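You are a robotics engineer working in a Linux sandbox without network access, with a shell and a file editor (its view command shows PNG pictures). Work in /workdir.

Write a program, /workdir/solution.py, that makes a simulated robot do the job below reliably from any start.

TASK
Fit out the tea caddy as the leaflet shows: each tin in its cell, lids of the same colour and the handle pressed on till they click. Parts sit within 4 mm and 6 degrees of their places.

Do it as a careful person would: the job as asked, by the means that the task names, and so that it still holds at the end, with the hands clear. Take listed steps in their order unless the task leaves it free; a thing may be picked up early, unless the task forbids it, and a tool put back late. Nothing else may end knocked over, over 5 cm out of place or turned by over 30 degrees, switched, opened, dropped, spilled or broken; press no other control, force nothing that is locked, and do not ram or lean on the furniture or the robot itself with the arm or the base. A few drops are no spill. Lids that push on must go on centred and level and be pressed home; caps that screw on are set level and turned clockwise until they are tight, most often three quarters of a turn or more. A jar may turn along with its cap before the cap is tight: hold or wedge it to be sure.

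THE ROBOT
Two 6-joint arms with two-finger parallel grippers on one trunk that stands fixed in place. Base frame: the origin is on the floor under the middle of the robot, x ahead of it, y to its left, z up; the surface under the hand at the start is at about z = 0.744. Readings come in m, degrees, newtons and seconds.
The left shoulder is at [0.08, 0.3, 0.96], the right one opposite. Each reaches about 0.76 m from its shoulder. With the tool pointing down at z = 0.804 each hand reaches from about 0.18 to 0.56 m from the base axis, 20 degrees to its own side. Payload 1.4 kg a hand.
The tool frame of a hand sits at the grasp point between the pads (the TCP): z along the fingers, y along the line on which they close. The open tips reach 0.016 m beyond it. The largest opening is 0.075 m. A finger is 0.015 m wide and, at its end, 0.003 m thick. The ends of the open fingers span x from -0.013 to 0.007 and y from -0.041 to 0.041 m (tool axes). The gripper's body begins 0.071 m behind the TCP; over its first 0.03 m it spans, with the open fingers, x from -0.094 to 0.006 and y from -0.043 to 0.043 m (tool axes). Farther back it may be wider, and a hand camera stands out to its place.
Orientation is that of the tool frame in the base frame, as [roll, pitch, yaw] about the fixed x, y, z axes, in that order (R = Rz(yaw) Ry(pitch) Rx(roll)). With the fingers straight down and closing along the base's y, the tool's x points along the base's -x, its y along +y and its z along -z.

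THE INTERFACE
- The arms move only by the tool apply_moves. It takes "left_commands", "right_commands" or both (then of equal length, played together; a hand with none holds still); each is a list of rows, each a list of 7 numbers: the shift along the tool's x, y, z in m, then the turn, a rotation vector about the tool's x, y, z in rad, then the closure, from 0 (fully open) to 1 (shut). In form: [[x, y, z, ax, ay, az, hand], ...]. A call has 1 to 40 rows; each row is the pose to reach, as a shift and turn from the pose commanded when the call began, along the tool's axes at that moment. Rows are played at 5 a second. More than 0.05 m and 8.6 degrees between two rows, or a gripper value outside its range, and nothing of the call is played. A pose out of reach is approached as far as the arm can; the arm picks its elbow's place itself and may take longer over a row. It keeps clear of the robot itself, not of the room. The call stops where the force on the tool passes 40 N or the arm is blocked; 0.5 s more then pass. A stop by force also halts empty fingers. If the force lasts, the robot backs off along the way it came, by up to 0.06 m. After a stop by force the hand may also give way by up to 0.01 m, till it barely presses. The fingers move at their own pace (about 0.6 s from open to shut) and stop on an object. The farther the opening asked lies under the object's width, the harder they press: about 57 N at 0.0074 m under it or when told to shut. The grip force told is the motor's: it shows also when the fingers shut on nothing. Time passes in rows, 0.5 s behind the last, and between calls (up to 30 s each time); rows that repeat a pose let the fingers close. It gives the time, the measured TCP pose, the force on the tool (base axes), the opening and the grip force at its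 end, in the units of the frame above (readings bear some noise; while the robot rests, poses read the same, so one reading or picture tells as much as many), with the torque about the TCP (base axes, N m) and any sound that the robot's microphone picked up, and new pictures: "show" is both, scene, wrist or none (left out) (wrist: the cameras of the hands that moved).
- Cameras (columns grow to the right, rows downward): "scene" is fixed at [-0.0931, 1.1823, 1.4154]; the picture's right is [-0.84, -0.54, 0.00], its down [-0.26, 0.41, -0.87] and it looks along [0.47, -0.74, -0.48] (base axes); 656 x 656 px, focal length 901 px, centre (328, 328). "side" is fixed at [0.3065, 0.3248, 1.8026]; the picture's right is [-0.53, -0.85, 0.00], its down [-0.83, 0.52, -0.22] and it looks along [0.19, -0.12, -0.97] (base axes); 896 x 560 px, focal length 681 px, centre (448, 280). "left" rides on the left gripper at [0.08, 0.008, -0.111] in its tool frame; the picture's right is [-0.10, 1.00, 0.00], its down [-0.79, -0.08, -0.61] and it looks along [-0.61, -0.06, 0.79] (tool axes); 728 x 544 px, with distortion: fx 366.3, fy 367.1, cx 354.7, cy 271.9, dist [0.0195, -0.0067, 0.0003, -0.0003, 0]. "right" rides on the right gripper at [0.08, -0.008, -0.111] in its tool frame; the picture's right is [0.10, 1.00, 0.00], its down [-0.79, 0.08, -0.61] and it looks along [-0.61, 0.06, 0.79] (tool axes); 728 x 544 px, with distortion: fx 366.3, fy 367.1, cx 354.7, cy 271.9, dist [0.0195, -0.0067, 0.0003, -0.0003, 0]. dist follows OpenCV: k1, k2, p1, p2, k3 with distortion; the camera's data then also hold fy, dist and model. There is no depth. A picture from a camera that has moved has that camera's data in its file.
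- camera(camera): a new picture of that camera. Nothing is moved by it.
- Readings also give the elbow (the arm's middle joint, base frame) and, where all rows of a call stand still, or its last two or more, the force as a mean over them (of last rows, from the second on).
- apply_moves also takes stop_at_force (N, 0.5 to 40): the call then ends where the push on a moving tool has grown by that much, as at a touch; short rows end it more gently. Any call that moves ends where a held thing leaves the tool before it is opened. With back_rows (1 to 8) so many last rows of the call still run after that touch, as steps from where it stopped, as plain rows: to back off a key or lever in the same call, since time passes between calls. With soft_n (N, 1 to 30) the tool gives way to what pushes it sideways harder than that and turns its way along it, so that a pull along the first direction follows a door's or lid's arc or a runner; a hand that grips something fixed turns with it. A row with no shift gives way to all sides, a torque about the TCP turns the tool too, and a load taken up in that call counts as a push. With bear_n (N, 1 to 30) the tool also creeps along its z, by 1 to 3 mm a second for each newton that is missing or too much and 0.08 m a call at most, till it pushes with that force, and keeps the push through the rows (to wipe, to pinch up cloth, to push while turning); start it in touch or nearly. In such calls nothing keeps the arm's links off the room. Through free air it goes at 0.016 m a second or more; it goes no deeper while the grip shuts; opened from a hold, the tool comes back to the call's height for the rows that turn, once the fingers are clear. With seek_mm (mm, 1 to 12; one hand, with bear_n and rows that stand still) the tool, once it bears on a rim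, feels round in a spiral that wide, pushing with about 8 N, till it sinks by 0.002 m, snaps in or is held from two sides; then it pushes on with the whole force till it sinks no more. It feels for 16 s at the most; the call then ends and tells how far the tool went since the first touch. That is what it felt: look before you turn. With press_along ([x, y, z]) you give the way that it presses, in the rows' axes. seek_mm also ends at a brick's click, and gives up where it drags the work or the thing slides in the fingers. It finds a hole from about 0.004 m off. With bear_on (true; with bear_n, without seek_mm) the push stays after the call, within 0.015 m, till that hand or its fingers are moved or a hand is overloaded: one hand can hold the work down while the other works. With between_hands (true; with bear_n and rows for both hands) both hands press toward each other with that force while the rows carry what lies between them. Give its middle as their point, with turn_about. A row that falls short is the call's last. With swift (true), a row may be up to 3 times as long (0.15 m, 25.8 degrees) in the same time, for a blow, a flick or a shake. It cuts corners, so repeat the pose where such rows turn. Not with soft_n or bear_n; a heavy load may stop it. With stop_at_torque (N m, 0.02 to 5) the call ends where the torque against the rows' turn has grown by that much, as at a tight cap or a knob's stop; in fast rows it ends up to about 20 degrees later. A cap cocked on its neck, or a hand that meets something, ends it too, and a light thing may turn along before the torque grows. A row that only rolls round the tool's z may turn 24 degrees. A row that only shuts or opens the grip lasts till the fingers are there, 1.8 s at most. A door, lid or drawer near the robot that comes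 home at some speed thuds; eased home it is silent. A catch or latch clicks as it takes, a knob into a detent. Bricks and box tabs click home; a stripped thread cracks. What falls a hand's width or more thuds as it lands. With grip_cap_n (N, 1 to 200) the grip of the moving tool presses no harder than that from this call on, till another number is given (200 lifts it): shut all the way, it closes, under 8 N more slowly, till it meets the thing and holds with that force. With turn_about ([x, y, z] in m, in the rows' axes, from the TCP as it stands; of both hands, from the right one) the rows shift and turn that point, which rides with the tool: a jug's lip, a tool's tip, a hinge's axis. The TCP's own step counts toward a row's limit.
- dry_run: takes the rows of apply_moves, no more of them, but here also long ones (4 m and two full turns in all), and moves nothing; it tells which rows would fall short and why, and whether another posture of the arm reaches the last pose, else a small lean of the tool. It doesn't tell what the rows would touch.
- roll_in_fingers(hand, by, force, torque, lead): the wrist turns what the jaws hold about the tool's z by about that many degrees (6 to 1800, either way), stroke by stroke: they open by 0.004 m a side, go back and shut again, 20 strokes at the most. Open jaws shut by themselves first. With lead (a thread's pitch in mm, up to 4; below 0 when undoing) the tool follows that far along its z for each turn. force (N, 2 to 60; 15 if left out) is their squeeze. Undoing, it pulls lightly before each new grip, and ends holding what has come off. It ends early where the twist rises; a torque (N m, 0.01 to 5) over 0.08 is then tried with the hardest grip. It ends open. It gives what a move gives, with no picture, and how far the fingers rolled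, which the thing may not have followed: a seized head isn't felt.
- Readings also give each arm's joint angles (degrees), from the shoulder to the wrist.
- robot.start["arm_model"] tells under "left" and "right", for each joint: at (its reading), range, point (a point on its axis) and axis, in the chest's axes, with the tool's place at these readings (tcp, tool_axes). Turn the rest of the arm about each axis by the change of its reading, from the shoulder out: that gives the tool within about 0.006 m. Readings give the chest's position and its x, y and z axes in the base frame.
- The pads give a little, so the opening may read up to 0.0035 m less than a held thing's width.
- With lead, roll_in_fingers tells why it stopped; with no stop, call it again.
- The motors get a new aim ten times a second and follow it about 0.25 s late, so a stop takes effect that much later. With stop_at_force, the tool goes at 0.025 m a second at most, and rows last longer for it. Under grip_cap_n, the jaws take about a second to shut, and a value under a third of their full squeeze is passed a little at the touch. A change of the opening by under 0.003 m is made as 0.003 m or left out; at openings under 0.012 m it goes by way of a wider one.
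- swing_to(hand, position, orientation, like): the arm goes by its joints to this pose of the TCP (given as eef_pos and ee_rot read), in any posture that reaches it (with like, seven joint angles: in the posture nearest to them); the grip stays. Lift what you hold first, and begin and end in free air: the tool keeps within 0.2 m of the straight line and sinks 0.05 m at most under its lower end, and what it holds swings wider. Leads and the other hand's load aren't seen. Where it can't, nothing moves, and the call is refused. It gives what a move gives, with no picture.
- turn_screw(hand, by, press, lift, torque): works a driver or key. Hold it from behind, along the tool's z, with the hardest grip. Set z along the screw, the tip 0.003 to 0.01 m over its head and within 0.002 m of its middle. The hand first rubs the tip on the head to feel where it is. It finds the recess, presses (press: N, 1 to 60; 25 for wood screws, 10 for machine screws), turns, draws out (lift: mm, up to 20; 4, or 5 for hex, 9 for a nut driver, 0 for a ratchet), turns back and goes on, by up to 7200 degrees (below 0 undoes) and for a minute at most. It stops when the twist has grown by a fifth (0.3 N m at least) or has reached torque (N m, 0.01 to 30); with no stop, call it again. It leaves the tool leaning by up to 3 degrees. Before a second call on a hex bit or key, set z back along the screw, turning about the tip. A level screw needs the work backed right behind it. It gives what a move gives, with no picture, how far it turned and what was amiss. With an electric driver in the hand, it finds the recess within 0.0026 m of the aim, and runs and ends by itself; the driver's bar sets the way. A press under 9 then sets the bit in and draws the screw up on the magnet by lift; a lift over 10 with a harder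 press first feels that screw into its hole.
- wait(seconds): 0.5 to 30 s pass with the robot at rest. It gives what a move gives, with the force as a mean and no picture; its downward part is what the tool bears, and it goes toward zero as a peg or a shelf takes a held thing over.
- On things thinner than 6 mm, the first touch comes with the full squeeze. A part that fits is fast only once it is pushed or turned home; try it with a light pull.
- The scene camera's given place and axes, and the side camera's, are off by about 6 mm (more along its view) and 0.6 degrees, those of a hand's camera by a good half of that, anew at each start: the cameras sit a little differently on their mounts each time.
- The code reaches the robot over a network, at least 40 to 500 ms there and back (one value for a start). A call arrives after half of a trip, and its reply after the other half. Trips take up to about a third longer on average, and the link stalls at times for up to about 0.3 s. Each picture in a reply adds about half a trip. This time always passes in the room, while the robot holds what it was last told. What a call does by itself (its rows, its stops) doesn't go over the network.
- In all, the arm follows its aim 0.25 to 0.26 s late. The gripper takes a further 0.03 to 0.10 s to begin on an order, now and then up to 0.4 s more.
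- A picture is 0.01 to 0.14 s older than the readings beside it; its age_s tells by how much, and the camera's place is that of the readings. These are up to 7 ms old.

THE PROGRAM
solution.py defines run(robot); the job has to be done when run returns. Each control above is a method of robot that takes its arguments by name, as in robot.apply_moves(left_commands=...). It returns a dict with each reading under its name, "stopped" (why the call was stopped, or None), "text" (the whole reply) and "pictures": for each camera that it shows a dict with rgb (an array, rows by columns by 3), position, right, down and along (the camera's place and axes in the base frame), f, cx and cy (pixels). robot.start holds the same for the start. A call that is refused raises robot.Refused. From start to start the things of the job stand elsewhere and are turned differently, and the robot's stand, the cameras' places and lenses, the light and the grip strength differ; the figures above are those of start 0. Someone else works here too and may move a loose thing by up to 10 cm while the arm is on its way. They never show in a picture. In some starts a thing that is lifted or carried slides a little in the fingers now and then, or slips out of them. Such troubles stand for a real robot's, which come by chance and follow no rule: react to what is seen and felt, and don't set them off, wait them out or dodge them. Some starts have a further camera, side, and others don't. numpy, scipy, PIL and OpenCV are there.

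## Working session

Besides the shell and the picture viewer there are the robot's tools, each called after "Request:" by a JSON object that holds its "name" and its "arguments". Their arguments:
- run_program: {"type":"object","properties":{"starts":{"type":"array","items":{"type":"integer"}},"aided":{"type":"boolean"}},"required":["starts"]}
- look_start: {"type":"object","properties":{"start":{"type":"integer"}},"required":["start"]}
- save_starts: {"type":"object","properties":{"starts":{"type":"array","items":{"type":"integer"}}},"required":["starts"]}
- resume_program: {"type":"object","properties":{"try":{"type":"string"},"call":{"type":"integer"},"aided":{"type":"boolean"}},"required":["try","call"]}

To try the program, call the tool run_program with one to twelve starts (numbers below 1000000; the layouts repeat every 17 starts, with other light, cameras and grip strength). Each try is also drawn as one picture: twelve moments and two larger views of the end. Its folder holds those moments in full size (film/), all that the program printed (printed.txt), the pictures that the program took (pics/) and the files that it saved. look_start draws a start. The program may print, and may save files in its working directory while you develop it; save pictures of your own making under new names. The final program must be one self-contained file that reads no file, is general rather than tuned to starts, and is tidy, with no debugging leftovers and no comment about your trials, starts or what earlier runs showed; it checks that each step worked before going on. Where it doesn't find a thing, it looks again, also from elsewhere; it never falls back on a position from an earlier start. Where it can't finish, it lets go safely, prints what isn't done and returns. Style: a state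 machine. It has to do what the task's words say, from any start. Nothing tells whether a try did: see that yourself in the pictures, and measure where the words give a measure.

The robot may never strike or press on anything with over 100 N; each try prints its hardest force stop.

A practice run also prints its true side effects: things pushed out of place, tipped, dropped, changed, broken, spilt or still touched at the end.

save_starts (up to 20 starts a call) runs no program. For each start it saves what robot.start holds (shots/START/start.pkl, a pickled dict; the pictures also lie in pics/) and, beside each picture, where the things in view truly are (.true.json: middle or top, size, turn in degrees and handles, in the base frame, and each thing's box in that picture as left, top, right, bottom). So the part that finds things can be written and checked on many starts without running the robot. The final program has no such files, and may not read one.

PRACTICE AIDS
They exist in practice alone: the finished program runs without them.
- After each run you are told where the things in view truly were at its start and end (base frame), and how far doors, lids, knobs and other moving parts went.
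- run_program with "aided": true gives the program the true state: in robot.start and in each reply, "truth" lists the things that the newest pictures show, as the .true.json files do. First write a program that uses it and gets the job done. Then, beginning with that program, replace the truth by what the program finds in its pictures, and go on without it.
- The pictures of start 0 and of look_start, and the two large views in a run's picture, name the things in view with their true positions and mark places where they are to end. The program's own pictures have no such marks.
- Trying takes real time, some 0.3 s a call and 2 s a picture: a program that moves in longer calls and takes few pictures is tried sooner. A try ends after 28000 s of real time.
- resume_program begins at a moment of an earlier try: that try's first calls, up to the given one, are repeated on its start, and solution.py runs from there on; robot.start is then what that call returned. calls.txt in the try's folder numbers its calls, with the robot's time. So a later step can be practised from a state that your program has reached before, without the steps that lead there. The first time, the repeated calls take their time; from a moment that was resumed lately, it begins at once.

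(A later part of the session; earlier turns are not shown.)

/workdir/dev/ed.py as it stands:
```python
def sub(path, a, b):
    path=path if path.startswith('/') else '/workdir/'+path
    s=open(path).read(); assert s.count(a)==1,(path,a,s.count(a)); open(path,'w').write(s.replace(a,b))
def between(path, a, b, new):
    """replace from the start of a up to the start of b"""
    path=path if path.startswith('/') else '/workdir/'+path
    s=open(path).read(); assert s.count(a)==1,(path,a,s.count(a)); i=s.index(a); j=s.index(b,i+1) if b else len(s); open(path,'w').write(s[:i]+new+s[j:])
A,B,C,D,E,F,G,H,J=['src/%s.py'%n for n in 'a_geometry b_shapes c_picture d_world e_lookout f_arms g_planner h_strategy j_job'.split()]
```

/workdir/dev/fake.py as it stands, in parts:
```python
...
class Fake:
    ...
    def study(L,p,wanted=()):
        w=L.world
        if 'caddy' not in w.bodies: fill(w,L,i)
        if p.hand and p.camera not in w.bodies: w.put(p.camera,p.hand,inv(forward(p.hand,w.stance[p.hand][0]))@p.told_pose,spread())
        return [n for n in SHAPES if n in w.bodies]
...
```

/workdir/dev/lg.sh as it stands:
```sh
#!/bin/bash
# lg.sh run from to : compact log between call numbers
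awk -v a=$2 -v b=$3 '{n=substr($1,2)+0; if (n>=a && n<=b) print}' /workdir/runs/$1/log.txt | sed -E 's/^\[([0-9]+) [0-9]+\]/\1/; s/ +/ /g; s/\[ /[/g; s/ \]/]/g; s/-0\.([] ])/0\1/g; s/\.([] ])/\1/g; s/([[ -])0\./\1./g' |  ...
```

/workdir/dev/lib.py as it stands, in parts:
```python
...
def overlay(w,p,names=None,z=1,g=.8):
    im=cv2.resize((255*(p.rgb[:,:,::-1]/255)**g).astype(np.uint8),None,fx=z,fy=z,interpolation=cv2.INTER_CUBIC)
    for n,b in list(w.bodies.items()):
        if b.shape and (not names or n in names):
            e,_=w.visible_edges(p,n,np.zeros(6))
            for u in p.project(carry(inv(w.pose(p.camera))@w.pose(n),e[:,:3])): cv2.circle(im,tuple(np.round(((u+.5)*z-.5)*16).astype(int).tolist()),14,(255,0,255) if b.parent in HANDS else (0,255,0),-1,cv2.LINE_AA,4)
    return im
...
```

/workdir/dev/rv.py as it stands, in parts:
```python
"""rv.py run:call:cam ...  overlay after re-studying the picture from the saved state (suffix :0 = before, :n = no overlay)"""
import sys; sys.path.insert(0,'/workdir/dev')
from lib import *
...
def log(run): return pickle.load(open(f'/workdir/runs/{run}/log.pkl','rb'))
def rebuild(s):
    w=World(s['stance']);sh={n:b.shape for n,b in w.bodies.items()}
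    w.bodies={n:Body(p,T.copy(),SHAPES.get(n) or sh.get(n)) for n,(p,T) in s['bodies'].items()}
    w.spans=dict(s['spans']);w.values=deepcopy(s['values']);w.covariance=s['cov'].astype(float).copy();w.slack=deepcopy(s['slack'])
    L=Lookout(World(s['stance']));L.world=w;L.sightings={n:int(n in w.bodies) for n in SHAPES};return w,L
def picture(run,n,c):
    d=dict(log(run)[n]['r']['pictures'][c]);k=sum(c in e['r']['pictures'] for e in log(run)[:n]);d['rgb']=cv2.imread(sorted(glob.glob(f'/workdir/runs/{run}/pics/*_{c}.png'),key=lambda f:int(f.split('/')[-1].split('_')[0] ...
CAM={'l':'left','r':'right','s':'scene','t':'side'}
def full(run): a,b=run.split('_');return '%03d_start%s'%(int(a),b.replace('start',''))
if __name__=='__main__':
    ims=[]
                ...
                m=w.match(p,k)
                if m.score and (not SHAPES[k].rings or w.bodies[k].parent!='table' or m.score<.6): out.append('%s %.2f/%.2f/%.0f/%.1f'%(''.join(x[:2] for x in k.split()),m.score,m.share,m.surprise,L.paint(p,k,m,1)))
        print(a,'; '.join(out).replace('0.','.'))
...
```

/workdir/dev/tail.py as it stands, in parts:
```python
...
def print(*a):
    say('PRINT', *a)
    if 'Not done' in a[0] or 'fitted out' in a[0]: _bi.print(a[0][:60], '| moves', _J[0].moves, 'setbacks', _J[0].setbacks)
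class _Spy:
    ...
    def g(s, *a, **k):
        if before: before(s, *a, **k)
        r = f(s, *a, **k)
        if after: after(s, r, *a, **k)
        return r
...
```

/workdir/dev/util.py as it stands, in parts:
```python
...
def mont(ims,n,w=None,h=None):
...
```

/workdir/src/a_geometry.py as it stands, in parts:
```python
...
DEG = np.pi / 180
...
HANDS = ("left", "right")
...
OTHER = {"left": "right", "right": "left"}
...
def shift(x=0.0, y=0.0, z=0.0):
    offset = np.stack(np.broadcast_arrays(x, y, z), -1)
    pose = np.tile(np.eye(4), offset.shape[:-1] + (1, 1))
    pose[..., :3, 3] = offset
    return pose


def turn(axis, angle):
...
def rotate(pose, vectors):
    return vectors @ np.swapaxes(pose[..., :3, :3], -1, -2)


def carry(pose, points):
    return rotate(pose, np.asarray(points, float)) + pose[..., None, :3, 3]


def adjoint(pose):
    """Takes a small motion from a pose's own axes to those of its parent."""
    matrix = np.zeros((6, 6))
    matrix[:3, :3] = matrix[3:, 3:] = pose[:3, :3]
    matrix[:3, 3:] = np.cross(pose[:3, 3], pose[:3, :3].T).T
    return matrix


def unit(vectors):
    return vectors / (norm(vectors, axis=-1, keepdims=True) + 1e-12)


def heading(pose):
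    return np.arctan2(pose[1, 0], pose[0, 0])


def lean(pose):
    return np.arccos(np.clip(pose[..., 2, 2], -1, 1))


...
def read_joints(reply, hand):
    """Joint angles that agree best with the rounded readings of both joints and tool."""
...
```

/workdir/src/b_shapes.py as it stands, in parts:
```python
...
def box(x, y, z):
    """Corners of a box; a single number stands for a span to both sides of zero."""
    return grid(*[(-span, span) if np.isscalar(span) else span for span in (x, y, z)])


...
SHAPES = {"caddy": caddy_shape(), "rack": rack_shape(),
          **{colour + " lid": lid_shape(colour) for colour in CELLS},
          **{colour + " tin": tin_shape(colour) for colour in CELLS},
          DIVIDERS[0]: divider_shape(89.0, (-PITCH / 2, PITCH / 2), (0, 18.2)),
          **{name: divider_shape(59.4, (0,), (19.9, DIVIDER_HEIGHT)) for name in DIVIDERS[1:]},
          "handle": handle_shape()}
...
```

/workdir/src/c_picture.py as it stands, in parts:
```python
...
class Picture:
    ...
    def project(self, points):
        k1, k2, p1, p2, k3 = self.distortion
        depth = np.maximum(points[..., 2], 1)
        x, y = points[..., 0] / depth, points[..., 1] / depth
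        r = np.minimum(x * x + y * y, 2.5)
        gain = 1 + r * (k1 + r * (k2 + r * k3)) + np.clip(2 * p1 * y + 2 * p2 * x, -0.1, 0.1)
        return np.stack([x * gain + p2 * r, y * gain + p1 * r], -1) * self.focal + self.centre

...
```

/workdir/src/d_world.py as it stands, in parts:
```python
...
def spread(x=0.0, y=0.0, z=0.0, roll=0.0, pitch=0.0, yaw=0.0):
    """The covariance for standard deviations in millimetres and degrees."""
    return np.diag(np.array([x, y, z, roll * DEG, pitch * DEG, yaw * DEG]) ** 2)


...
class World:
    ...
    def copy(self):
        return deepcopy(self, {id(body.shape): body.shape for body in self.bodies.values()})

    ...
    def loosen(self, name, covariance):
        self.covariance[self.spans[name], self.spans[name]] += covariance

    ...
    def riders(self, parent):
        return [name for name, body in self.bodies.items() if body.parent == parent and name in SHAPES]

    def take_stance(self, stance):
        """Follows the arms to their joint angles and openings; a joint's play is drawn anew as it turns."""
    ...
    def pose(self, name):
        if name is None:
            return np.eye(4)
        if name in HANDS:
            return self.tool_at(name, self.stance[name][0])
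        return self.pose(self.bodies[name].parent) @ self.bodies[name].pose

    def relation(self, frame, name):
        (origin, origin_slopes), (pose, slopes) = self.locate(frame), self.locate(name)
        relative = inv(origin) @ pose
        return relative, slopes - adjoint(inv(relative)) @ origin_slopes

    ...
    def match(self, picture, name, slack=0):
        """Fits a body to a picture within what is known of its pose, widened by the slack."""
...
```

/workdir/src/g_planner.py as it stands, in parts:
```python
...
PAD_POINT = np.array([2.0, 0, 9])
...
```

Request:
{"name": "run_program", "arguments": {"starts": [29,33,0,4,7,8], "aided": true}}

```text
start 29: the program ran to its end; ended at 3368 s after 1391 calls; force stops 0; side effects: none; picture: runs/017_start29/film.png
truly, at the start (base frame, m): tea caddy middle [0.437, 0.13, 0.756], turned -81.0 degrees; long divider middle [0.564, -0.134, 0.758], turned -65.0 degrees; short divider middle [0.491, -0.168, 0.758], turned -65.0 degrees; short divider middle [0.528, -0.151, 0.758], turned -65.0 degrees; green tea tin middle [0.336, 0.377, 0.77], turned -107.0 degrees; red tea tin middle [0.423, 0.342, 0.77], turned 16.0 degrees; yellow tea tin middle [0.352, 0.295, 0.77], turned 161.0 degrees; blue tea tin middle [0.593, 0.174, 0.77], turned -87.0 degrees; orange tea tin middle [0.253, 0.318, 0.77], turned 62.0 degrees; purple tea tin middle [0.527, 0.31, 0.77], turned 166.0 degrees; green tin lid middle [0.319, 0.039, 0.741], turned 116.0 degrees; red tin lid middle [0.229, 0.217, 0.741], turned -133.0 degrees; yellow tin lid middle [0.287, 0.131, 0.741], turned -61.0 degrees; blue tin lid middle [0.344, -0.231, 0.741], turned -12.0 degrees; orange tin lid middle [0.386, -0.083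, 0.741], turned -163.0 degrees; purple tin lid middle [0.287, -0.105, 0.741], turned 180.0 degrees
truly, at the end (base frame, m): tea caddy middle [0.43, 0.115, 0.756], turned -81.0 degrees; long divider middle [0.429, 0.115, 0.759], turned 99.0 degrees; short divider middle [0.424, 0.145, 0.759], turned 9.0 degrees; short divider middle [0.434, 0.086, 0.759], turned 9.0 degrees; green tea tin middle [0.448, 0.178, 0.776], turned -47.0 degrees; red tea tin middle [0.459, 0.12, 0.776], turned -24.0 degrees; yellow tea tin middle [0.466, 0.063, 0.776], turned -138.0 degrees; blue tea tin middle [0.576, 0.13, 0.759], turned -21.0 degrees; orange tea tin middle [0.399, 0.112, 0.776], turned 20.0 degrees; purple tea tin middle [0.41, 0.052, 0.776], turned 137.0 degrees; green tin lid middle [0.319, 0.039, 0.741], turned 116.0 degrees; red tin lid middle [0.229, 0.217, 0.741], turned -133.0 degrees; yellow tin lid middle [0.287, 0.131, 0.741], turned -61.0 degrees; blue tin lid middle [0.344, -0.231, 0.741], turned -12.0 degrees; orange tin lid middle [0.386, -0.083, 0.741], turned -163.0 degrees; purple tin lid middle [0.287, -0.105, 0.741], turned 180.0 degrees
Not done: blue tin, green lid, red lid, yellow lid, blue lid | moves 10 setbacks 5

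start 33: the program ran to its end; ended at 3230 s after 1506 calls; force stops 0; side effects: none; picture: runs/017_start33/film.png
truly, at the start (base frame, m): tea caddy middle [0.529, 0.007, 0.754], turned 89.0 degrees; long divider middle [0.507, -0.235, 0.756], turned -100.0 degrees; short divider middle [0.429, -0.221, 0.756], turned -100.0 degrees; short divider middle [0.468, -0.228, 0.756], turned -100.0 degrees; green tea tin middle [0.632, 0.293, 0.767], turned -26.0 degrees; red tea tin middle [0.442, 0.346, 0.767], turned 94.0 degrees; yellow tea tin middle [0.459, 0.265, 0.767], turned -13.0 degrees; blue tea tin middle [0.758, 0.318, 0.767], turned -97.0 degrees; orange tea tin middle [0.659, 0.008, 0.767], turned -160.0 degrees; purple tea tin middle [0.718, 0.12, 0.767], turned -73.0 degrees; green tin lid middle [0.367, -0.124, 0.739], turned 75.0 degrees; red tin lid middle [0.466, 0.177, 0.739], turned 157.0 degrees; yellow tin lid middle [0.665, -0.11, 0.739], turned 134.0 degrees; blue tin lid middle [0.317, -0.224, 0.739], turned 169.0 degrees; orange tin lid middle [0.389, -0.385, 0.739], turned -58.0 degrees; purple tin lid middle [0.409, 0.094, 0.739], turned 13.0 degrees
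truly, at the end (base frame, m): tea caddy middle [0.515, -0.007, 0.754], turned 91.0 degrees; long divider middle [0.515, -0.007, 0.757], turned -89.0 degrees; short divider middle [0.515, -0.036, 0.757], turned -179.0 degrees; short divider middle [0.514, 0.023, 0.757], turned -179.0 degrees; green tea tin middle [0.484, -0.064, 0.773], turned -64.0 degrees; red tea tin middle [0.483, -0.005, 0.773], turned 26.0 degrees; yellow tea tin middle [0.455, 0.263, 0.767], turned -17.0 degrees; blue tea tin middle [0.758, 0.318, 0.767], turned -97.0 degrees; orange tea tin middle [0.659, 0.008, 0.767], turned -160.0 degrees; purple tea tin middle [0.718, 0.12, 0.767], turned -73.0 degrees; green tin lid middle [0.367, -0.124, 0.739], turned 75.0 degrees; red tin lid middle [0.466, 0.177, 0.739], turned 157.0 degrees; yellow tin lid middle [0.665, -0.11, 0.739], turned 134.0 degrees; blue tin lid middle [0.317, -0.224, 0.739], turned 169.0 degrees; orange tin lid middle [0.389, -0.385, 0.739], turned -58.0 degrees; purple tin lid middle [0.409, 0.094, 0.739], turned 13.0 degrees
Not done: yellow tin, blue tin, orange tin, purple tin, gree | moves 8 setbacks 6

start 0: the program ran to its end; ended at 5488 s after 2489 calls; force stops 0; side effects: none; picture: runs/017_start0/film.png
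truly, at the start (base frame, m): tea caddy middle [0.527, 0.186, 0.766], turned -84.0 degrees; long divider middle [0.655, -0.04, 0.768], turned -87.0 degrees; short divider middle [0.575, -0.044, 0.768], turned -87.0 degrees; short divider middle [0.615, -0.042, 0.768], turned -87.0 degrees; green tea tin middle [0.339, 0.387, 0.779], turned -168.0 degrees; red tea tin middle [0.451, 0.381, 0.779], turned 99.0 degrees; yellow tea tin middle [0.641, 0.268, 0.779], turned -166.0 degrees; blue tea tin middle [0.653, 0.123, 0.779], turned 71.0 degrees; orange tea tin middle [0.385, 0.247, 0.779], turned 168.0 degrees; purple tea tin middle [0.548, 0.367, 0.779], turned 20.0 degrees; green tin lid middle [0.42, -0.048, 0.751], turned 166.0 degrees; red tin lid middle [0.346, 0.524, 0.751], turned -77.0 degrees; yellow tin lid middle [0.392, 0.08, 0.751], turned 52.0 degrees; blue tin lid middle [0.473, -0.18, 0.751], turned 81.0 degrees; orange tin lid middle [0.362, -0.2, 0.751], turned 71.0 degrees; purple tin lid middle [0.378, 0.165, 0.751], turned 25.0 degrees
truly, at the end (base frame, m): tea caddy middle [0.523, 0.185, 0.766], turned -84.0 degrees; long divider middle [0.524, 0.185, 0.769], turned -84.0 degrees; short divider middle [0.526, 0.156, 0.769], turned 6.0 degrees; short divider middle [0.52, 0.215, 0.769], turned 6.0 degrees; green tea tin middle [0.545, 0.248, 0.785], turned -92.0 degrees; red tea tin middle [0.554, 0.188, 0.785], turned -103.0 degrees; yellow tea tin middle [0.559, 0.13, 0.785], turned 180.0 degrees; blue tea tin middle [0.653, 0.123, 0.779], turned 71.0 degrees; orange tea tin middle [0.385, 0.247, 0.779], turned 168.0 degrees; purple tea tin middle [0.305, 0.096, 0.779], turned -95.0 degrees; green tin lid middle [0.34, -0.001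, 0.751], turned 177.0 degrees; red tin lid middle [0.346, 0.524, 0.751], turned -77.0 degrees; yellow tin lid middle [0.392, 0.08, 0.751], turned 52.0 degrees; blue tin lid middle [0.331, -0.098, 0.751], turned 79.0 degrees; orange tin lid middle [0.362, -0.2, 0.751], turned 71.0 degrees; purple tin lid middle [0.378, 0.165, 0.751], turned 25.0 degrees
Not done: blue tin, orange tin, purple tin, green lid, red l | moves 16 setbacks 20

start 4: the program ran to its end; ended at 5165 s after 2006 calls; force stops 0; side effects: caddy long is still touched; picture: runs/017_start4/film.png
truly, at the start (base frame, m): tea caddy middle [0.498, 0.125, 0.762], turned -80.0 degrees; long divider middle [0.689, -0.091, 0.764], turned -84.0 degrees; short divider middle [0.609, -0.099, 0.764], turned -84.0 degrees; short divider middle [0.649, -0.095, 0.764], turned -84.0 degrees; green tea tin middle [0.45, 0.468, 0.775], turned 117.0 degrees; red tea tin middle [0.429, 0.272, 0.775], turned -7.0 degrees; yellow tea tin middle [0.358, 0.481, 0.775], turned 75.0 degrees; blue tea tin middle [0.559, 0.297, 0.775], turned 87.0 degrees; orange tea tin middle [0.338, 0.374, 0.775], turned -106.0 degrees; purple tea tin middle [0.546, 0.421, 0.775], turned -141.0 degrees; green tin lid middle [0.623, 0.223, 0.747], turned -57.0 degrees; red tin lid middle [0.237, 0.469, 0.747], turned -171.0 degrees; yellow tin lid middle [0.425, -0.077, 0.747], turned -23.0 degrees; blue tin lid middle [0.337, -0.114, 0.747], turned -34.0 degrees; orange tin lid middle [0.486, -0.213, 0.747], turned -107.0 degrees; purple tin lid middle [0.244, 0.383, 0.747], turned 91.0 degrees
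truly, at the end (base frame, m): tea caddy middle [0.42, 0.31, 0.762], turned -73.0 degrees; long divider middle [0.281, 0.409, 0.98], turned 25.0 degrees; short divider middle [0.407, -0.12, 0.764], turned -84.0 degrees; short divider middle [0.446, -0.115, 0.764], turned -84.0 degrees; green tea tin middle [0.45, 0.468, 0.775], turned 117.0 degrees; red tea tin middle [0.382, 0.434, 0.775], turned -10.0 degrees; yellow tea tin middle [0.358, 0.481, 0.775], turned 75.0 degrees; blue tea tin middle [0.559, 0.297, 0.775], turned 87.0 degrees; orange tea tin middle [0.325, 0.416, 0.775], turned -100.0 degrees; purple tea tin middle [0.546, 0.421, 0.775], turned -141.0 degrees; green tin lid middle [0.623, 0.223, 0.747], turned -57.0 degrees; red tin lid middle [0.237, 0.469, 0.747], turned -171.0 degrees; yellow tin lid middle [0.369, 0.061, 0.747], turned -172.0 degrees; blue tin lid middle [0.337, -0.114, 0.747], turned -34.0 degrees; orange tin lid middle [0.298, 0.01, 0.747], turned 113.0 degrees; purple tin lid middle [0.244, 0.383, 0.747], turned 91.0 degrees
Not done: long divider, first short divider, second short di | moves 4 setbacks 27

start 7: the program ran to its end; ended at 3306 s after 1213 calls; force stops 0; side effects: none; picture: runs/017_start7/film.png
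truly, at the start (base frame, m): tea caddy middle [0.534, 0.052, 0.756], turned -96.0 degrees; long divider middle [0.62, -0.194, 0.758], turned -86.0 degrees; short divider middle [0.54, -0.2, 0.758], turned -86.0 degrees; short divider middle [0.58, -0.197, 0.758], turned -86.0 degrees; green tea tin middle [0.421, 0.395, 0.769], turned -47.0 degrees; red tea tin middle [0.655, 0.363, 0.769], turned 42.0 degrees; yellow tea tin middle [0.402, 0.172, 0.769], turned 159.0 degrees; blue tea tin middle [0.592, 0.257, 0.769], turned 1.0 degrees; orange tea tin middle [0.39, 0.261, 0.769], turned -178.0 degrees; purple tea tin middle [0.473, 0.258, 0.769], turned 76.0 degrees; green tin lid middle [0.366, -0.048, 0.741], turned 89.0 degrees; red tin lid middle [0.672, 0.071, 0.741], turned 164.0 degrees; yellow tin lid middle [0.458, -0.363, 0.741], turned -97.0 degrees; blue tin lid middle [0.381, -0.259, 0.741], turned 170.0 degrees; orange tin lid middle [0.453, -0.255, 0.741], turned -99.0 degrees; purple tin lid middle [0.41, 0.028, 0.741], turned 3.0 degrees
truly, at the end (base frame, m): tea caddy middle [0.532, 0.05, 0.756], turned -95.0 degrees; long divider middle [0.532, 0.05, 0.759], turned -95.0 degrees; short divider middle [0.535, 0.079, 0.759], turned -5.0 degrees; short divider middle [0.529, 0.02, 0.759], turned 175.0 degrees; green tea tin middle [0.565, 0.107, 0.775], turned -85.0 degrees; red tea tin middle [0.56, 0.05, 0.775], turned -25.0 degrees; yellow tea tin middle [0.553, -0.013, 0.775], turned 146.0 degrees; blue tea tin middle [0.591, 0.235, 0.769], turned 6.0 degrees; orange tea tin middle [0.39, 0.261, 0.769], turned -178.0 degrees; purple tea tin middle [0.473, 0.258, 0.769], turned 76.0 degrees; green tin lid middle [0.366, -0.048, 0.741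], turned 89.0 degrees; red tin lid middle [0.534, 0.331, 0.741], turned 150.0 degrees; yellow tin lid middle [0.458, -0.363, 0.741], turned -97.0 degrees; blue tin lid middle [0.381, -0.259, 0.741], turned 170.0 degrees; orange tin lid middle [0.321, -0.145, 0.741], turned 10.0 degrees; purple tin lid middle [0.41, 0.028, 0.741], turned 3.0 degrees
Not done: blue tin, orange tin, purple tin, green lid, red l | moves 40 setbacks 18

start 8: the program ran to its end; ended at 5230 s after 2401 calls; force stops 0; side effects: none; picture: runs/017_start8/film.png
truly, at the start (base frame, m): tea caddy middle [0.544, 0.033, 0.771], turned -99.0 degrees; long divider middle [0.595, -0.239, 0.773], turned -95.0 degrees; short divider middle [0.515, -0.232, 0.773], turned -95.0 degrees; short divider middle [0.555, -0.236, 0.773], turned -95.0 degrees; green tea tin middle [0.594, 0.245, 0.784], turned 81.0 degrees; red tea tin middle [0.43, 0.446, 0.784], turned 11.0 degrees; yellow tea tin middle [0.678, 0.024, 0.784], turned -85.0 degrees; blue tea tin middle [0.521, 0.359, 0.784], turned 102.0 degrees; orange tea tin middle [0.335, 0.352, 0.784], turned -72.0 degrees; purple tea tin middle [0.676, 0.36, 0.784], turned 75.0 degrees; green tin lid middle [0.394, 0.112, 0.756], turned 19.0 degrees; red tin lid middle [0.418, 0.2, 0.756], turned -9.0 degrees; yellow tin lid middle [0.4, -0.201, 0.756], turned 3.0 degrees; blue tin lid middle [0.39, -0.106, 0.756], turned 99.0 degrees; orange tin lid middle [0.384, 0.003, 0.756], turned -67.0 degrees; purple tin lid middle [0.417, 0.307, 0.756], turned -166.0 degrees
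truly, at the end (base frame, m): tea caddy middle [0.479, -0.009, 0.771], turned -99.0 degrees; long divider middle [0.48, -0.009, 0.774], turned -99.0 degrees; short divider middle [0.484, 0.021, 0.774], turned 171.0 degrees; short divider middle [0.475, -0.038, 0.774], turned 171.0 degrees; green tea tin middle [0.519, 0.044, 0.79], turned 62.0 degrees; red tea tin middle [0.508, -0.011, 0.79], turned -88.0 degrees; yellow tea tin middle [0.501, -0.071, 0.79], turned -80.0 degrees; blue tea tin middle [0.52, 0.164, 0.784], turned 80.0 degrees; orange tea tin middle [0.335, 0.352, 0.784], turned -72.0 degrees; purple tea tin middle [0.676, 0.36, 0.784], turned 75.0 degrees; green tin lid middle [0.394, 0.112, 0.756], turned 19.0 degrees; red tin lid middle [0.418, 0.2, 0.756], turned -9.0 degrees; yellow tin lid middle [0.4, -0.201, 0.756], turned 3.0 degrees; blue tin lid middle [0.375, -0.113, 0.756], turned 98.0 degrees; orange tin lid middle [0.384, 0.003, 0.756], turned -67.0 degrees; purple tin lid middle [0.417, 0.307, 0.756], turned -166.0 degrees
Not done: blue tin, orange tin, purple tin, green lid, red l | moves 13 setbacks 21
```

```bash
cd /workdir && cat > dev/sm.py <<'E'
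"""sm.py RUN[_start] : one line per start: move:calls/dips!setbacks"""
import sys,re,glob
for a in sys.argv[1:]:
  r,_,s=a.partition('_')
  for f in sorted(glob.glob('/workdir/runs/%03d_start%s/log.txt'%(int(r),s or '*'))):
    out=[];cur=None;n=0
    def flush():
        if cur: out.append('%s@%d'%(cur[0],cur[1])+('/%d'%cur[2] if cur[2]>1 else '')+''.join('!'+k+('*%d'%v if v>1 else '') for k,v in cur[3].items()))
    for l in open(f):
        m=re.match(r'\[(\d+) ',l)
        if not m: continue
        n=int(m[1])
        if '== MOVE' in l:
            flush();w=l.split('MOVE ')[1].split(' ->')[0].split();nm=w[0][:2]+(w[-2][0].upper() if len(w)>2 else '')
            cur=[('[%s]'%nm if '-> table' in l else nm),n,0,{}]
        elif cur and ' dip' in l: cur[2]+=1
        elif 'Traceback' in l: out.append('CRASH')
        elif cur and 'PRINT' in l and ':' in l and 'Not done' not in l:
            t=l.split('PRINT ')[1].strip();k=t[:3]+':'+'_'.join(t.split()[-2:]);cur[3][k]=cur[3].get(k,0)+1
    flush();print(f.split('/')[-2][9:]+':',' '.join(out)[:700],'end',n)
E
python dev/sm.py 17
```

```text
0: [blL]@8 [blL]@11 [ra]@27 [grL]@42 [ra]@58 loD@70/19!ENT:go_in*2 fiD@560/40!ENT:go_in*4!LOW:is_stuck*2 fiD@1663/11!ENT:go_in seD@1966/2!LOW:is_stuck yeT@2062 reT@2096 grT@2137 puT@2167/4!LOW:is_stuck*3 puT@2270/4!LOW:is_stuck*3 puT@2376/5!LOW:is_stuck*3 puT@2477!LIF:measured_one end 2489
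29: loD@8/4 fiD@144/25!ENT:go_in*3 fiD@927/3 seD@1021/9!ENT:go_in yeT@1236 reT@1271 grT@1296 puT@1327 orT@1354 blT@1381!LIF:measured_one end 1391
33: loD@8/2 fiD@63/17!ENT:go_in*2 seD@544/30!ENT:go_in*3 seD@1376 grT@1433 grT@1436 reT@1460 yeT@1495!LIF:measured_one end 1506
4: [yeL]@8 [orL]@25 [ra]@41 loD@63/69!LOW:is_stuck*22!ENT:go_in*4!CAR:its_seat end 2006
7: [orL]@8 [ra]@24 [reL]@41!REA:it_was [reL]@46!REA:it_was [reL]@50!REA:it_was [reL]@54!REA:it_was [reL]@58!REA:it_was [reL]@62!REA:it_was [reL]@66!REA:it_was [reL]@70!REA:it_was [reL]@74!REA:it_was [reL]@78!REA:it_was [reL]@82!REA:it_was [reL]@86!REA:it_was [reL]@90!REA:it_was [reL]@94!REA:it_was [reL]@98!REA:it_was loD@102/16!ENT:go_in fiD@592/12!ENT:go_in seD@991/2 [reL]@1054 grT@1074 reT@1099 yeT@1128/5 blT@1201!LIF:measured_one end 1213
8: [ca]@8 [ra]@24 loD@39/43!LOW:is_stuck*4!ENT:go_in*4 fiD@1459 seD@1505/11!ENT:go_in grT@1866 reT@1896/2 yeT@1933 blT@1966/5!LOW:is_stuck*3 blT@2085/5!LOW:is_stuck*3 blT@2201/4!LOW:is_stuck*3 blT@2299/4!LOW:is_stuck*3 end 2401
```

```bash
cd /workdir && dev/lg.sh 017_start29 1386 1391 420 | grep -v settle; dev/lg.sh 017_start29 150 235 120 | head -42
```

```text
1387 fingers 0 48.30 59.10
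1387 LIFT
1388 REPLY stopped in row 9 (left hand): the held thing left the tool; the commanded pose is now the measured one ['stopped in row 9 (left hand): the held thing left the tool; the commanded pose is now the measured one']
1389 PRINT LIFT: stopped in row 9 (left hand): the held thing left the tool; the commanded pose is now the measured one
1389 RECOVER
1389 FINISH
1391 look lrs ca ra 16 
1391 PRINT Not done: blue tin, green lid, red lid, yellow lid, blue lid, orange lid, purple lid, handle
150 go [-1.6 .3 -2.5 -.3 .1 .2] 
151 settle 1 1.50 [-.8 .3 -1.2 -.3 0 .2]
152 fingers 0 4.10 59.60
152 LIFT
153 go [.3 -.3 3.2 0 -.1 0] 
153 CARRY
156 look lr ca ra fiSD 13 [1.7 -.3 53.4 1.7 -.8 56.9] lean [-1.7 -.5]
156 ENTER
157 settle 1 3 [1.2 1.6 -.3 .4 -.1 .2]
159 settle 2 .30 [-1.6 .6 -5.9 -.1 .3 -.1]
160 look lr ca ra fiSD 12 [2.8 .5 44 2.8 .5 45.7] lean [-.8 -.7]
164 settle 4 .30 [-.9 .1 -3.6 0 .2 -.2]
165 look lr ca ra fiSD 13 [-1.4 1.4 43.5 -1.5 2.6 39.4] lean [2 -.2]
174 settle 9 .30 [-1.1 1.2 -3.7 -.1 .2 .3]
175 look lr ca ra fiSD 12 [5.7 -1 40.3 5.6 -2.6 43.5] lean [-1.5 -.5]
184 settle 9 .30 [-.9 1.2 -4.1 0 .2 0]
185 look lr ca ra fiSD 13 [-.5 .9 42.8 -.5 1.6 42.8] lean [0 -.3]
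186 dip [-1.4 0 38.2 -1.4 .7 37.5] lean [.3 .1]
187 look lr ca ra fiSD 12 [-2.9 -.2 39.8 -2.9 .4 36.4] lean [1.6 0]
188 go [-1.1 0 -1.6 0 0 0] [-2 .6 47.4 -2.1 1.2 44] lean [1.6 0]
197 settle 9 .30 [-.4 .6 -2.8 0 .2 .1]
198 look lr ca ra fiSD 12 [1.3 1 40.6 1.3 1.1 41.5] lean [-.4 -.3]
199 settle 1 .30 [-.6 .2 -3.1 0 .2 0]
200 look lr ca ra fiSD 12 [.3 .2 41.7 .3 .4 42.6] lean [-.4 -.2]
201 settle 1 .30 [-1.6 .2 -5.7 .1 .3 -.1]
202 look lr ca ra fiSD 12 [1.4 1 43.3 1.4 1.2 44.4] lean [-.6 -.3]
202 settle 0 .30 [-1.5 .3 -5.8 .1 .3 -.1]
203 dip [-.8 -.9 35 -.8 -.8 34.7] lean [.1 .3]
204 look lr ca ra fiSD 12 [.6 -.3 33.9 .6 -.4 36.4] lean [-1.2 .3]
205 go [-1.1 0 -.7 0 0 0] [1.5 .4 43.1 1.4 .4 45.7] lean [-1.3 .2]
212 settle 7 .30 [-1 .4 -2.9 .1 .1 0]
213 look lr ca ra fiSD 12 [-.8 1.3 41.4 -.8 1.7 39.5] lean [.9 0]
222 settle 9 .30 [-1.5 1.1 -5.4 -.1 .4 .1]
223 look lr ca ra fiSD 12 [2.5 .7 43.2 2.5 .3 44] lean [-.4 -.7]
224 settle 1 .30 [-1.7 .4 -5.1 -.2 .4 0]
225 look lr ca ra fiSD 13 [2.7 2.1 42 2.6 1.9 47.1] lean [-2.5 -.7]
233 settle 8 .30 [-1.9 .4 -4.9 0 .3 0]
234 look lr ca ra fiSD 13 [-.5 1.8 42.7 -.5 2.1 41.9] lean [.4 -.2]
235 dip [-1.9 .7 39.5 -1.9 1 38] lean [.7 .1]
```

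```bash
cd /workdir && export OMP_NUM_THREADS=1 && python dev/rv.py 17_29:165:l 17_29:165:r 17_29:175:l 17_29:175:r
```

```text
17_29:165:l ca .73/.73/3/1.0; ra .64/.51/0/1.0; lodi .77/.54/0/1.0; fishdi .62/.90/14/1.0; seshdi .29/.46/0/1.0; ha .62/.91/1/1.0
17_29:165:r ca .91/.81/5/1.0; ra .91/.38/2/1.0; lodi .81/.55/2/.8; fishdi .62/.37/0/1.0; ha .61/.38/3/1.0
17_29:175:l ca .76/.73/3/1.0; ra .63/.51/0/1.0; lodi .80/.49/0/1.0; fishdi .69/.91/5/1.0; seshdi .29/.44/0/1.0; ha .62/.91/0/1.0
17_29:175:r ca .92/.73/10/1.0; ra .91/.39/3/1.0; reti .51/.17/7/1.0; lodi .87/.53/7/1.0; fishdi .69/.38/1/1.0; ha .66/.41/3/1.0
```

View /workdir/v/a.png

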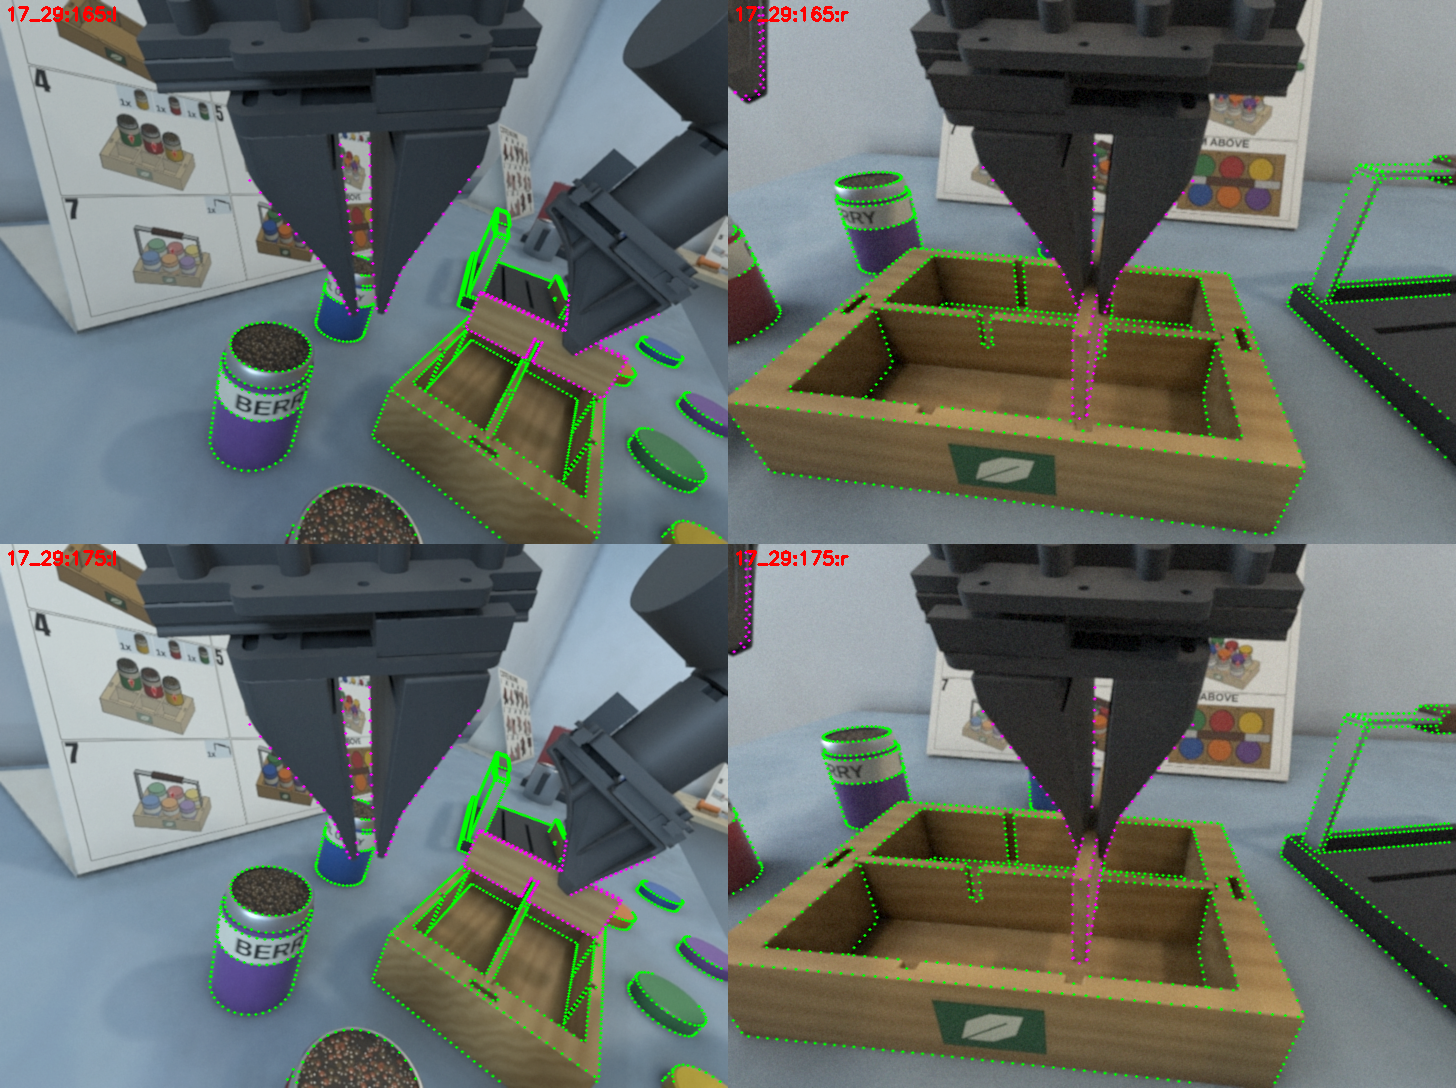

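```bash
cd /workdir && export OMP_NUM_THREADS=1 && cat > dev/replay.py <<'E'
"""replay.py run n0 count : redo the looks, compare the held thing's place in the caddy with the truth"""
import sys; sys.path.insert(0,'/workdir/dev')
from rv import *
def true_in_caddy(e,w,name):
    T=e['r'].get('truth') or [];c=[t for t in T if t['name']=='tea caddy']
    mid=carry(w.pose(name),[SHAPES[name].middle])[0]
    T=[t for t in T if name.split()[-1] in t['name'] and norm(np.array(t['centre'])*1e3-mid)<20]
    if not c or not T: return np.full(4,np.nan)
    d=(np.array(T[0]['centre'])-c[0]['centre'])*1e3;yaw=c[0]['yaw']*DEG
    if np.cos(yaw-heading(w.pose('caddy')))<0: yaw+=np.pi
    t=rotate(turn('z',-yaw),d)+(0,0,22);R=w.relation('caddy',name)[0]
    return np.r_[carry(R,[SHAPES[name].middle])[0]-t,lean(R)/DEG-T[0]['tilt']]
def replay(run,n0,count,verbose=False):
    Lg=log(run);n0=next(e['n'] for e in Lg[n0:] if 'world' in e and any(p in HANDS and k in SHAPES for k,(p,_) in e['world']['bodies'].items()))
    w,L=rebuild(Lg[n0]['world']);hand=next(h for h in HANDS if w.riders(h));name=w.riders(hand)[0];out=[];held=[]
    pads=adjoint(inv(w.bodies[name].pose)@shift(*PAD_POINT))
    for e in Lg[n0:]:
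        if e['parents'].get(name)!=hand or len(out)>=count: break
        w.take_stance({h:(read_joints(e['r'],h),round(e['r'][h+'_width']*1e3,1)) for h in HANDS})
        if 'world' in e:
            touch=Lg[e['n']-1]['by'] in('dip','go','g')
            w.loosen(name,pads@spread(.3,.02,.3,.04,2.5 if touch else .4,.04)@pads.T)
            if touch: w.loosen('caddy',.5*spread(1,1,yaw=.4))
            for c in (OTHER[hand],hand):
                if c in e['r']['pictures']: L.study(picture(run,e['n'],c))
            out.append(true_in_caddy(e,w,name));P=w.bodies[name].pose;held.append([*inv(P)[[0,2],3],np.arctan2(P[0,2],-P[2,2])/DEG])
            if verbose: print(e['n'],out[-1],np.array(held[-1]))
    out=np.array(out);return '%s@%d %s n%d err %s sd %s steps %s'%(run[9:],n0,name[:9],len(out),np.nanmean(out,0),np.nanstd(out,0),np.median(abs(np.diff(held,axis=0)),0))
def job(a):
    run,n0,c=a.split(':');return replay(full(run),int(n0),int(c),len(sys.argv)==2)
if __name__=='__main__':
    from multiprocessing import Pool
    import warnings;warnings.simplefilter('ignore')
    for r in Pool(2).imap(job,sys.argv[1:]): print(r,flush=True)
E
cat > /tmp/e.py <<'E'
import sys; sys.path.insert(0,'/workdir/dev')
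from ed import *
between(E,'''            if mishap is not None and''','''                    match, slack = wider''','''            if mishap is not None and match.share > 0.4 and (match.score < 0.55 or match.surprise > 25):
                wider = self.world.match(picture, name, mishap)
                if wider.score > 0.65 and wider.score - 0.005 * wider.surprise > match.score - 0.005 * match.surprise + 0.1:
''')
E
python /tmp/e.py; time python dev/replay.py 17_29:156:14 17_33:70:14 17_0:80:14 17_7:110:14 17_8:50:14 17_4:70:14
```

```text
29@156 first sho n14 err [ 0.08  0.34  0.24 -0.06] sd [0.3  0.29 0.27 0.35] steps [0.07 0.04 0.05]
33@73 first sho n14 err [-0.35  0.08  0.22 -0.41] sd [0.34 0.33 0.32 0.36] steps [0.08 0.06 0.09]
0@82 long divi n14 err [-2.49 -0.22  0.16  0.38] sd [1.   0.23 0.43 0.52] steps [0.11 0.09 0.18]
7@112 long divi n14 err [ 1.58  0.03  0.4  -0.25] sd [0.39 0.35 0.66 0.58] steps [0.03 0.07 0.06]
8@50 long divi n14 err [ 0.14  0.09  0.64 -0.05] sd [0.31 0.56 0.5  0.4 ] steps [0.07 0.08 0.11]
4@76 long divi n14 err [ 1.18 -0.34 -1.1   0.07] sd [0.33 0.25 0.23 0.29] steps [0. 0. 0.]
real	0m28.460s
user	0m47.395s
sys	0m1.766s
```

```bash
cd /workdir && export OMP_NUM_THREADS=1 && cat > dev/zv.py <<'E'
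"""zv.py run:call:cam[:name[:flag]] ... zoomed overlay about a thing (default: the held one); flag n = no overlay, 0 = before study"""
import sys; sys.path.insert(0,'/workdir/dev')
from rv import *
ims=[];N=len(sys.argv)-1;W,Hh=(640,430) if N<5 else (480,330)
for a in sys.argv[1:]:
    run,n,c,nm,o=(a.split(':')+['',''])[:5];run=full(run);n=next(e['n'] for e in log(run)[int(n):] if 'world' in e);w,L=rebuild(log(run)[n]['world'])
    name=next(k for k in SHAPES if k in w.bodies and (''.join(x[:2] for x in k.split())==nm if nm else w.bodies[k].parent in HANDS))
    hand=w.bodies[name].parent;p=picture(run,n,{'h':hand,'o':OTHER.get(hand),**CAM}[c]);m=w.match(p,name)
    print(a,n,'%.2f/%.2f/%.0f'%(m.score,m.share,m.surprise),end='; ')
    if not o: L.study(p)
    s=SHAPES[name];u=p.project(carry(w.relation(p.camera,name)[0],box(*zip(s.low,s.high)))).clip(0,p.size);mid=(u.max(0)+u.min(0))/2;half=max(np.ptp(u[:,0])*.62,np.ptp(u[:,1])*.62*W/Hh,70)
    z=3;im=overlay(w,p,['x'] if o=='n' else None,z)
    im=cv2.resize(cv2.getRectSubPix(im,(int(2*half*z),int(2*half*z*Hh/W)),tuple(mid*z)),(W,Hh),interpolation=cv2.INTER_AREA)
    if p.hand: im=im[::-1,::-1].copy()
    cv2.putText(im,a,(5,20),0,.5,(0,0,255),1);ims.append(im)
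cv2.imwrite('/workdir/v/a.png',mont(ims,min(N,2 if N<5 else 3),W,Hh))
E
python dev/zv.py 17_0:82:o 17_7:112:o 17_4:76:o 17_0:82:h 17_7:112:h 17_4:76:h
```

```text
17_0:82:o 82 0.88/0.62/2; 17_7:112:o 112 0.77/0.84/0; 17_4:76:o 76 0.50/0.84/3; 17_0:82:h 82 0.76/0.45/11; 17_7:112:h 112 0.73/0.24/2; 17_4:76:h 76 0.50/0.32/1; 
```

View /workdir/v/a.png

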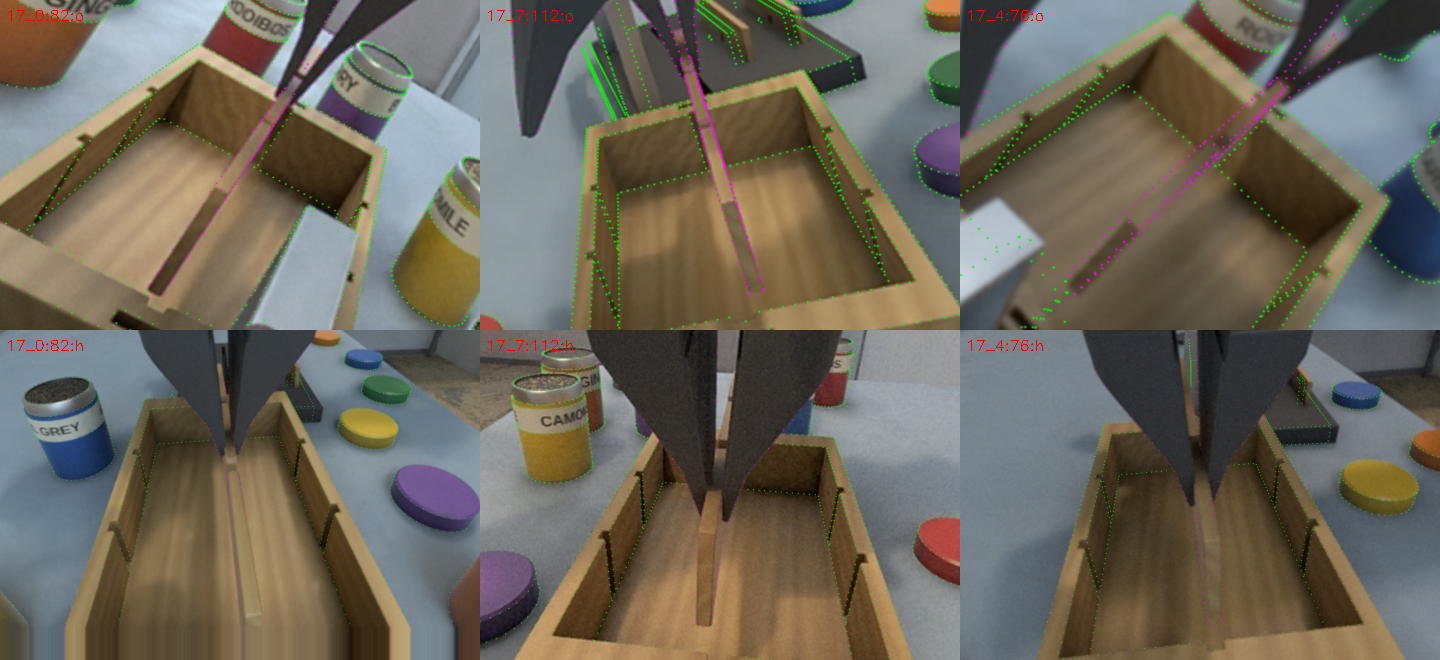

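```bash
cd /workdir && export OMP_NUM_THREADS=1 && cat > dev/grips.py <<'E'
import sys; sys.path.insert(0,'/workdir/dev')
from rv import *
import os
for f in sorted(glob.glob('/workdir/runs/%03d_*'%int(sys.argv[1]))):
    run=os.path.basename(f);Lg=log(run);o=[]
    for a,b in zip(Lg[1:],Lg[2:]):
        for n,h in a['parents'].items():
            if n in SHAPES and h in HANDS and 'parents' in b:
                first=Lg[a['n']-1]['parents'][n]!=h;lost='left the tool' in (b['r']['stopped'] or '')
                if lost or first and 'tin' in n and len(sys.argv)>2:
                    T=a['poses'][h];g=inv(a['poses'][n])@T;p=carry(g,[PAD_POINT])[0];fw=unit(np.cross(g[:3,1],(0,0,1)))
                    o.append('%s%s@%d w%.1f t%.0f x%.0f'%('LOST ' if lost else '',n[:2]+n.split()[-1][0],a['n'],a['r'][h+'_width']*1e3,np.arccos(-T[2,2])/DEG,p@fw)+(' first=%s rose %.0f rows %d %s'%(first,(b['poses'][h]-T)[2,3],len(b['kw'][h+'_commands']),b['r']['stopped'][11:17]) if lost else ''))
    print(run[9:],'; '.join(o))
E
python dev/grips.py 17 a; dev/lg.sh 017_start0 2176 2205 100 | grep -v "look\|settle" | head -16;  dev/lg.sh 017_start7 41 47 100
```

```text
0 yet@2070 w48.9 t32 x1; ret@2105 w48.6 t2 x1; grt@2144 w48.9 t2 x-1; put@2174 w49.1 t2 x0; put@2277 w48.6 t2 x-0; put@2381 w48.9 t2 x1; LOST put@2485 w48.9 t2 x2 first=True rose 52 rows 10 row 9 
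29 yet@1244 w48.5 t2 x1; ret@1277 w48.6 t2 x-0; grt@1303 w48.5 t2 x0; put@1335 w48.6 t2 x-1; ort@1360 w48.5 t20 x0; LOST blt@1387 w48.3 t32 x0 first=True rose 50 rows 10 row 9 
33 grt@1443 w48.8 t44 x-1; ret@1465 w48.8 t20 x-1; LOST yet@1502 w49.1 t10 x-0 first=True rose 51 rows 10 row 8 
4 
7 grt@1081 w48.6 t26 x1; ret@1107 w48.8 t38 x-0; yet@1135 w48.6 t32 x1; LOST blt@1209 w48.8 t20 x1 first=True rose 55 rows 10 row 9 
8 grt@1874 w49.0 t16 x0; ret@1905 w49.0 t26 x0; yet@1941 w49.0 t56 x-1; blt@1975 w49.0 t4 x-0; blt@2092 w49.0 t4 x-0; blt@2207 w48.8 t3 x-0; blt@2305 w49.0 t4 x-0
2179 ENTER
2184 dip [0 -2.1 32.7] lean [-1.3 .6]
2185 LOWER
2186 go [-2.4 1.5 -3.4 -.1 .2 .3] [1 2.5 23.8] lean [.3 -.3]
2188 go [-1.6 -.8 -3.8 0 .2 0] [-1 1.4 15] lean [0 -.4]
2190 go [-2.5 1.2 -4.5 -.2 .2 0] [.7 2.5 8] lean [.5 -.4]
2192 go [-1.8 .2 -6.7 -.1 .2 -.1] [0 1.6 2.7] lean [.3 -.4]
2194 go [-1.4 .1 -6.5 -.1 .2 0] [0 1.2 2.5] lean [.2 -.3]
2196 push [0 0 -2] felt [-4.2, 3.7, 3.6] [.3 .9 2.8] lean [.1 -.3]
2198 push [0 0 -5] felt [-3.1, 2.2, 5.6] [.6 .6 2.2] lean [.1 -.1]
2200 push [0 0 -9.5] felt [-3.1, 2.4, 10.7] [1 .5 1.1] lean [-.1 -.1]
2202 push [0 0 -16.2] felt [-.6, -.1, 16.5] [1.9 .1 -.3] lean [-.5 .1]
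2203 PRINT LOWER: the purple tin is stuck
2203 RECOVER
2204 go [1.5 .2 5.8 0 -.2 0] [.6 -.1 48.9] lean [-.4 .3]
2204 CARRY
41 look rl ca ra 11 [-1.2 9.3 0 -1.2 10.1 0] lean [0 0]
41 == MOVE red lid left -> table cost 6.6 tilt 44 from [674 65] to [540 340]
41 REACH
44 look l 0 
44 PRINT REACH: the red lid isn't where it was
44 RECOVER
44 SEARCH
46 look lrs ca ra reL 17 
46 == MOVE red lid left -> table cost 6.5 tilt 44 from [674 65] to [540 340]
46 REACH
```

```bash
cd /workdir && export OMP_NUM_THREADS=1 && python dev/rv.py 17_7:44:l 17_0:2195:l:0 17_0:2179:l:0 17_29:1391:l 17_29:1384:l:0 17_29:1381:l:0 2>&1 | cut -c1-330
```

```text
17_7:44:l ca .63/.17/7/1.0
17_0:2195:l:0 ca .67/.22/0/1.0; ra .94/.29/4/1.0; reti .66/.45/0/1.0; yeti .81/.93/1/1.0; orti .57/.14/3/.9; puti .64/.80/0/1.0; lodi .77/.25/2/1.0; fishdi .55/.18/1/1.0; seshdi .81/.40/0/1.0; ha .73/.51/2/1.0
17_0:2179:l:0 ca .71/.25/10/1.0; ra .82/.26/8/1.0; reti .85/.15/0/1.0; yeti .85/.65/5/1.0; puti .69/.97/0/1.0; lodi .75/.21/0/1.0; fishdi .60/.11/1/1.0; seshdi .86/.37/2/1.0; ha .63/.80/15/1.0
17_29:1391:l ca .87/.39/2/1.0; grti .82/.78/1/1.0; reti .88/.49/1/1.0; blti .11/1.00/0/.4; orti .80/.44/2/1.0; lodi .91/.19/2/1.0; seshdi .77/.30/0/1.0
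Traceback (most recent call last):
  File "/workdir/dev/rv.py", line 19, in <module>
    run,n,c,*o=a.split(':');run=full(run);n=int(n);p=picture(run,n,CAM[c]);w,L=rebuild(log(run)[n]['world'])
                                                     ~~~~~~~^^^^^^^^^^^^^^
  File "/workdir/dev/rv.py", line 13, in picture
    d=dict(log(run)[n]['r']['pictures'][c]);k=sum(c in e['r']['pictures'] for e in log(run)[:n]);d['rgb']=cv2.imread(sorted(glob.glob(f'/workdir/runs/{run}/pics/*_{c}.png'),key=lambda f:int(f.split('/')[-1].split('_')[0]))[k])[:,:,::-1];return Picture(c,d)
           ~~~~~~~~~~~~~~~~~~~~~~~~~~~~^^^
KeyError: 'left'
```

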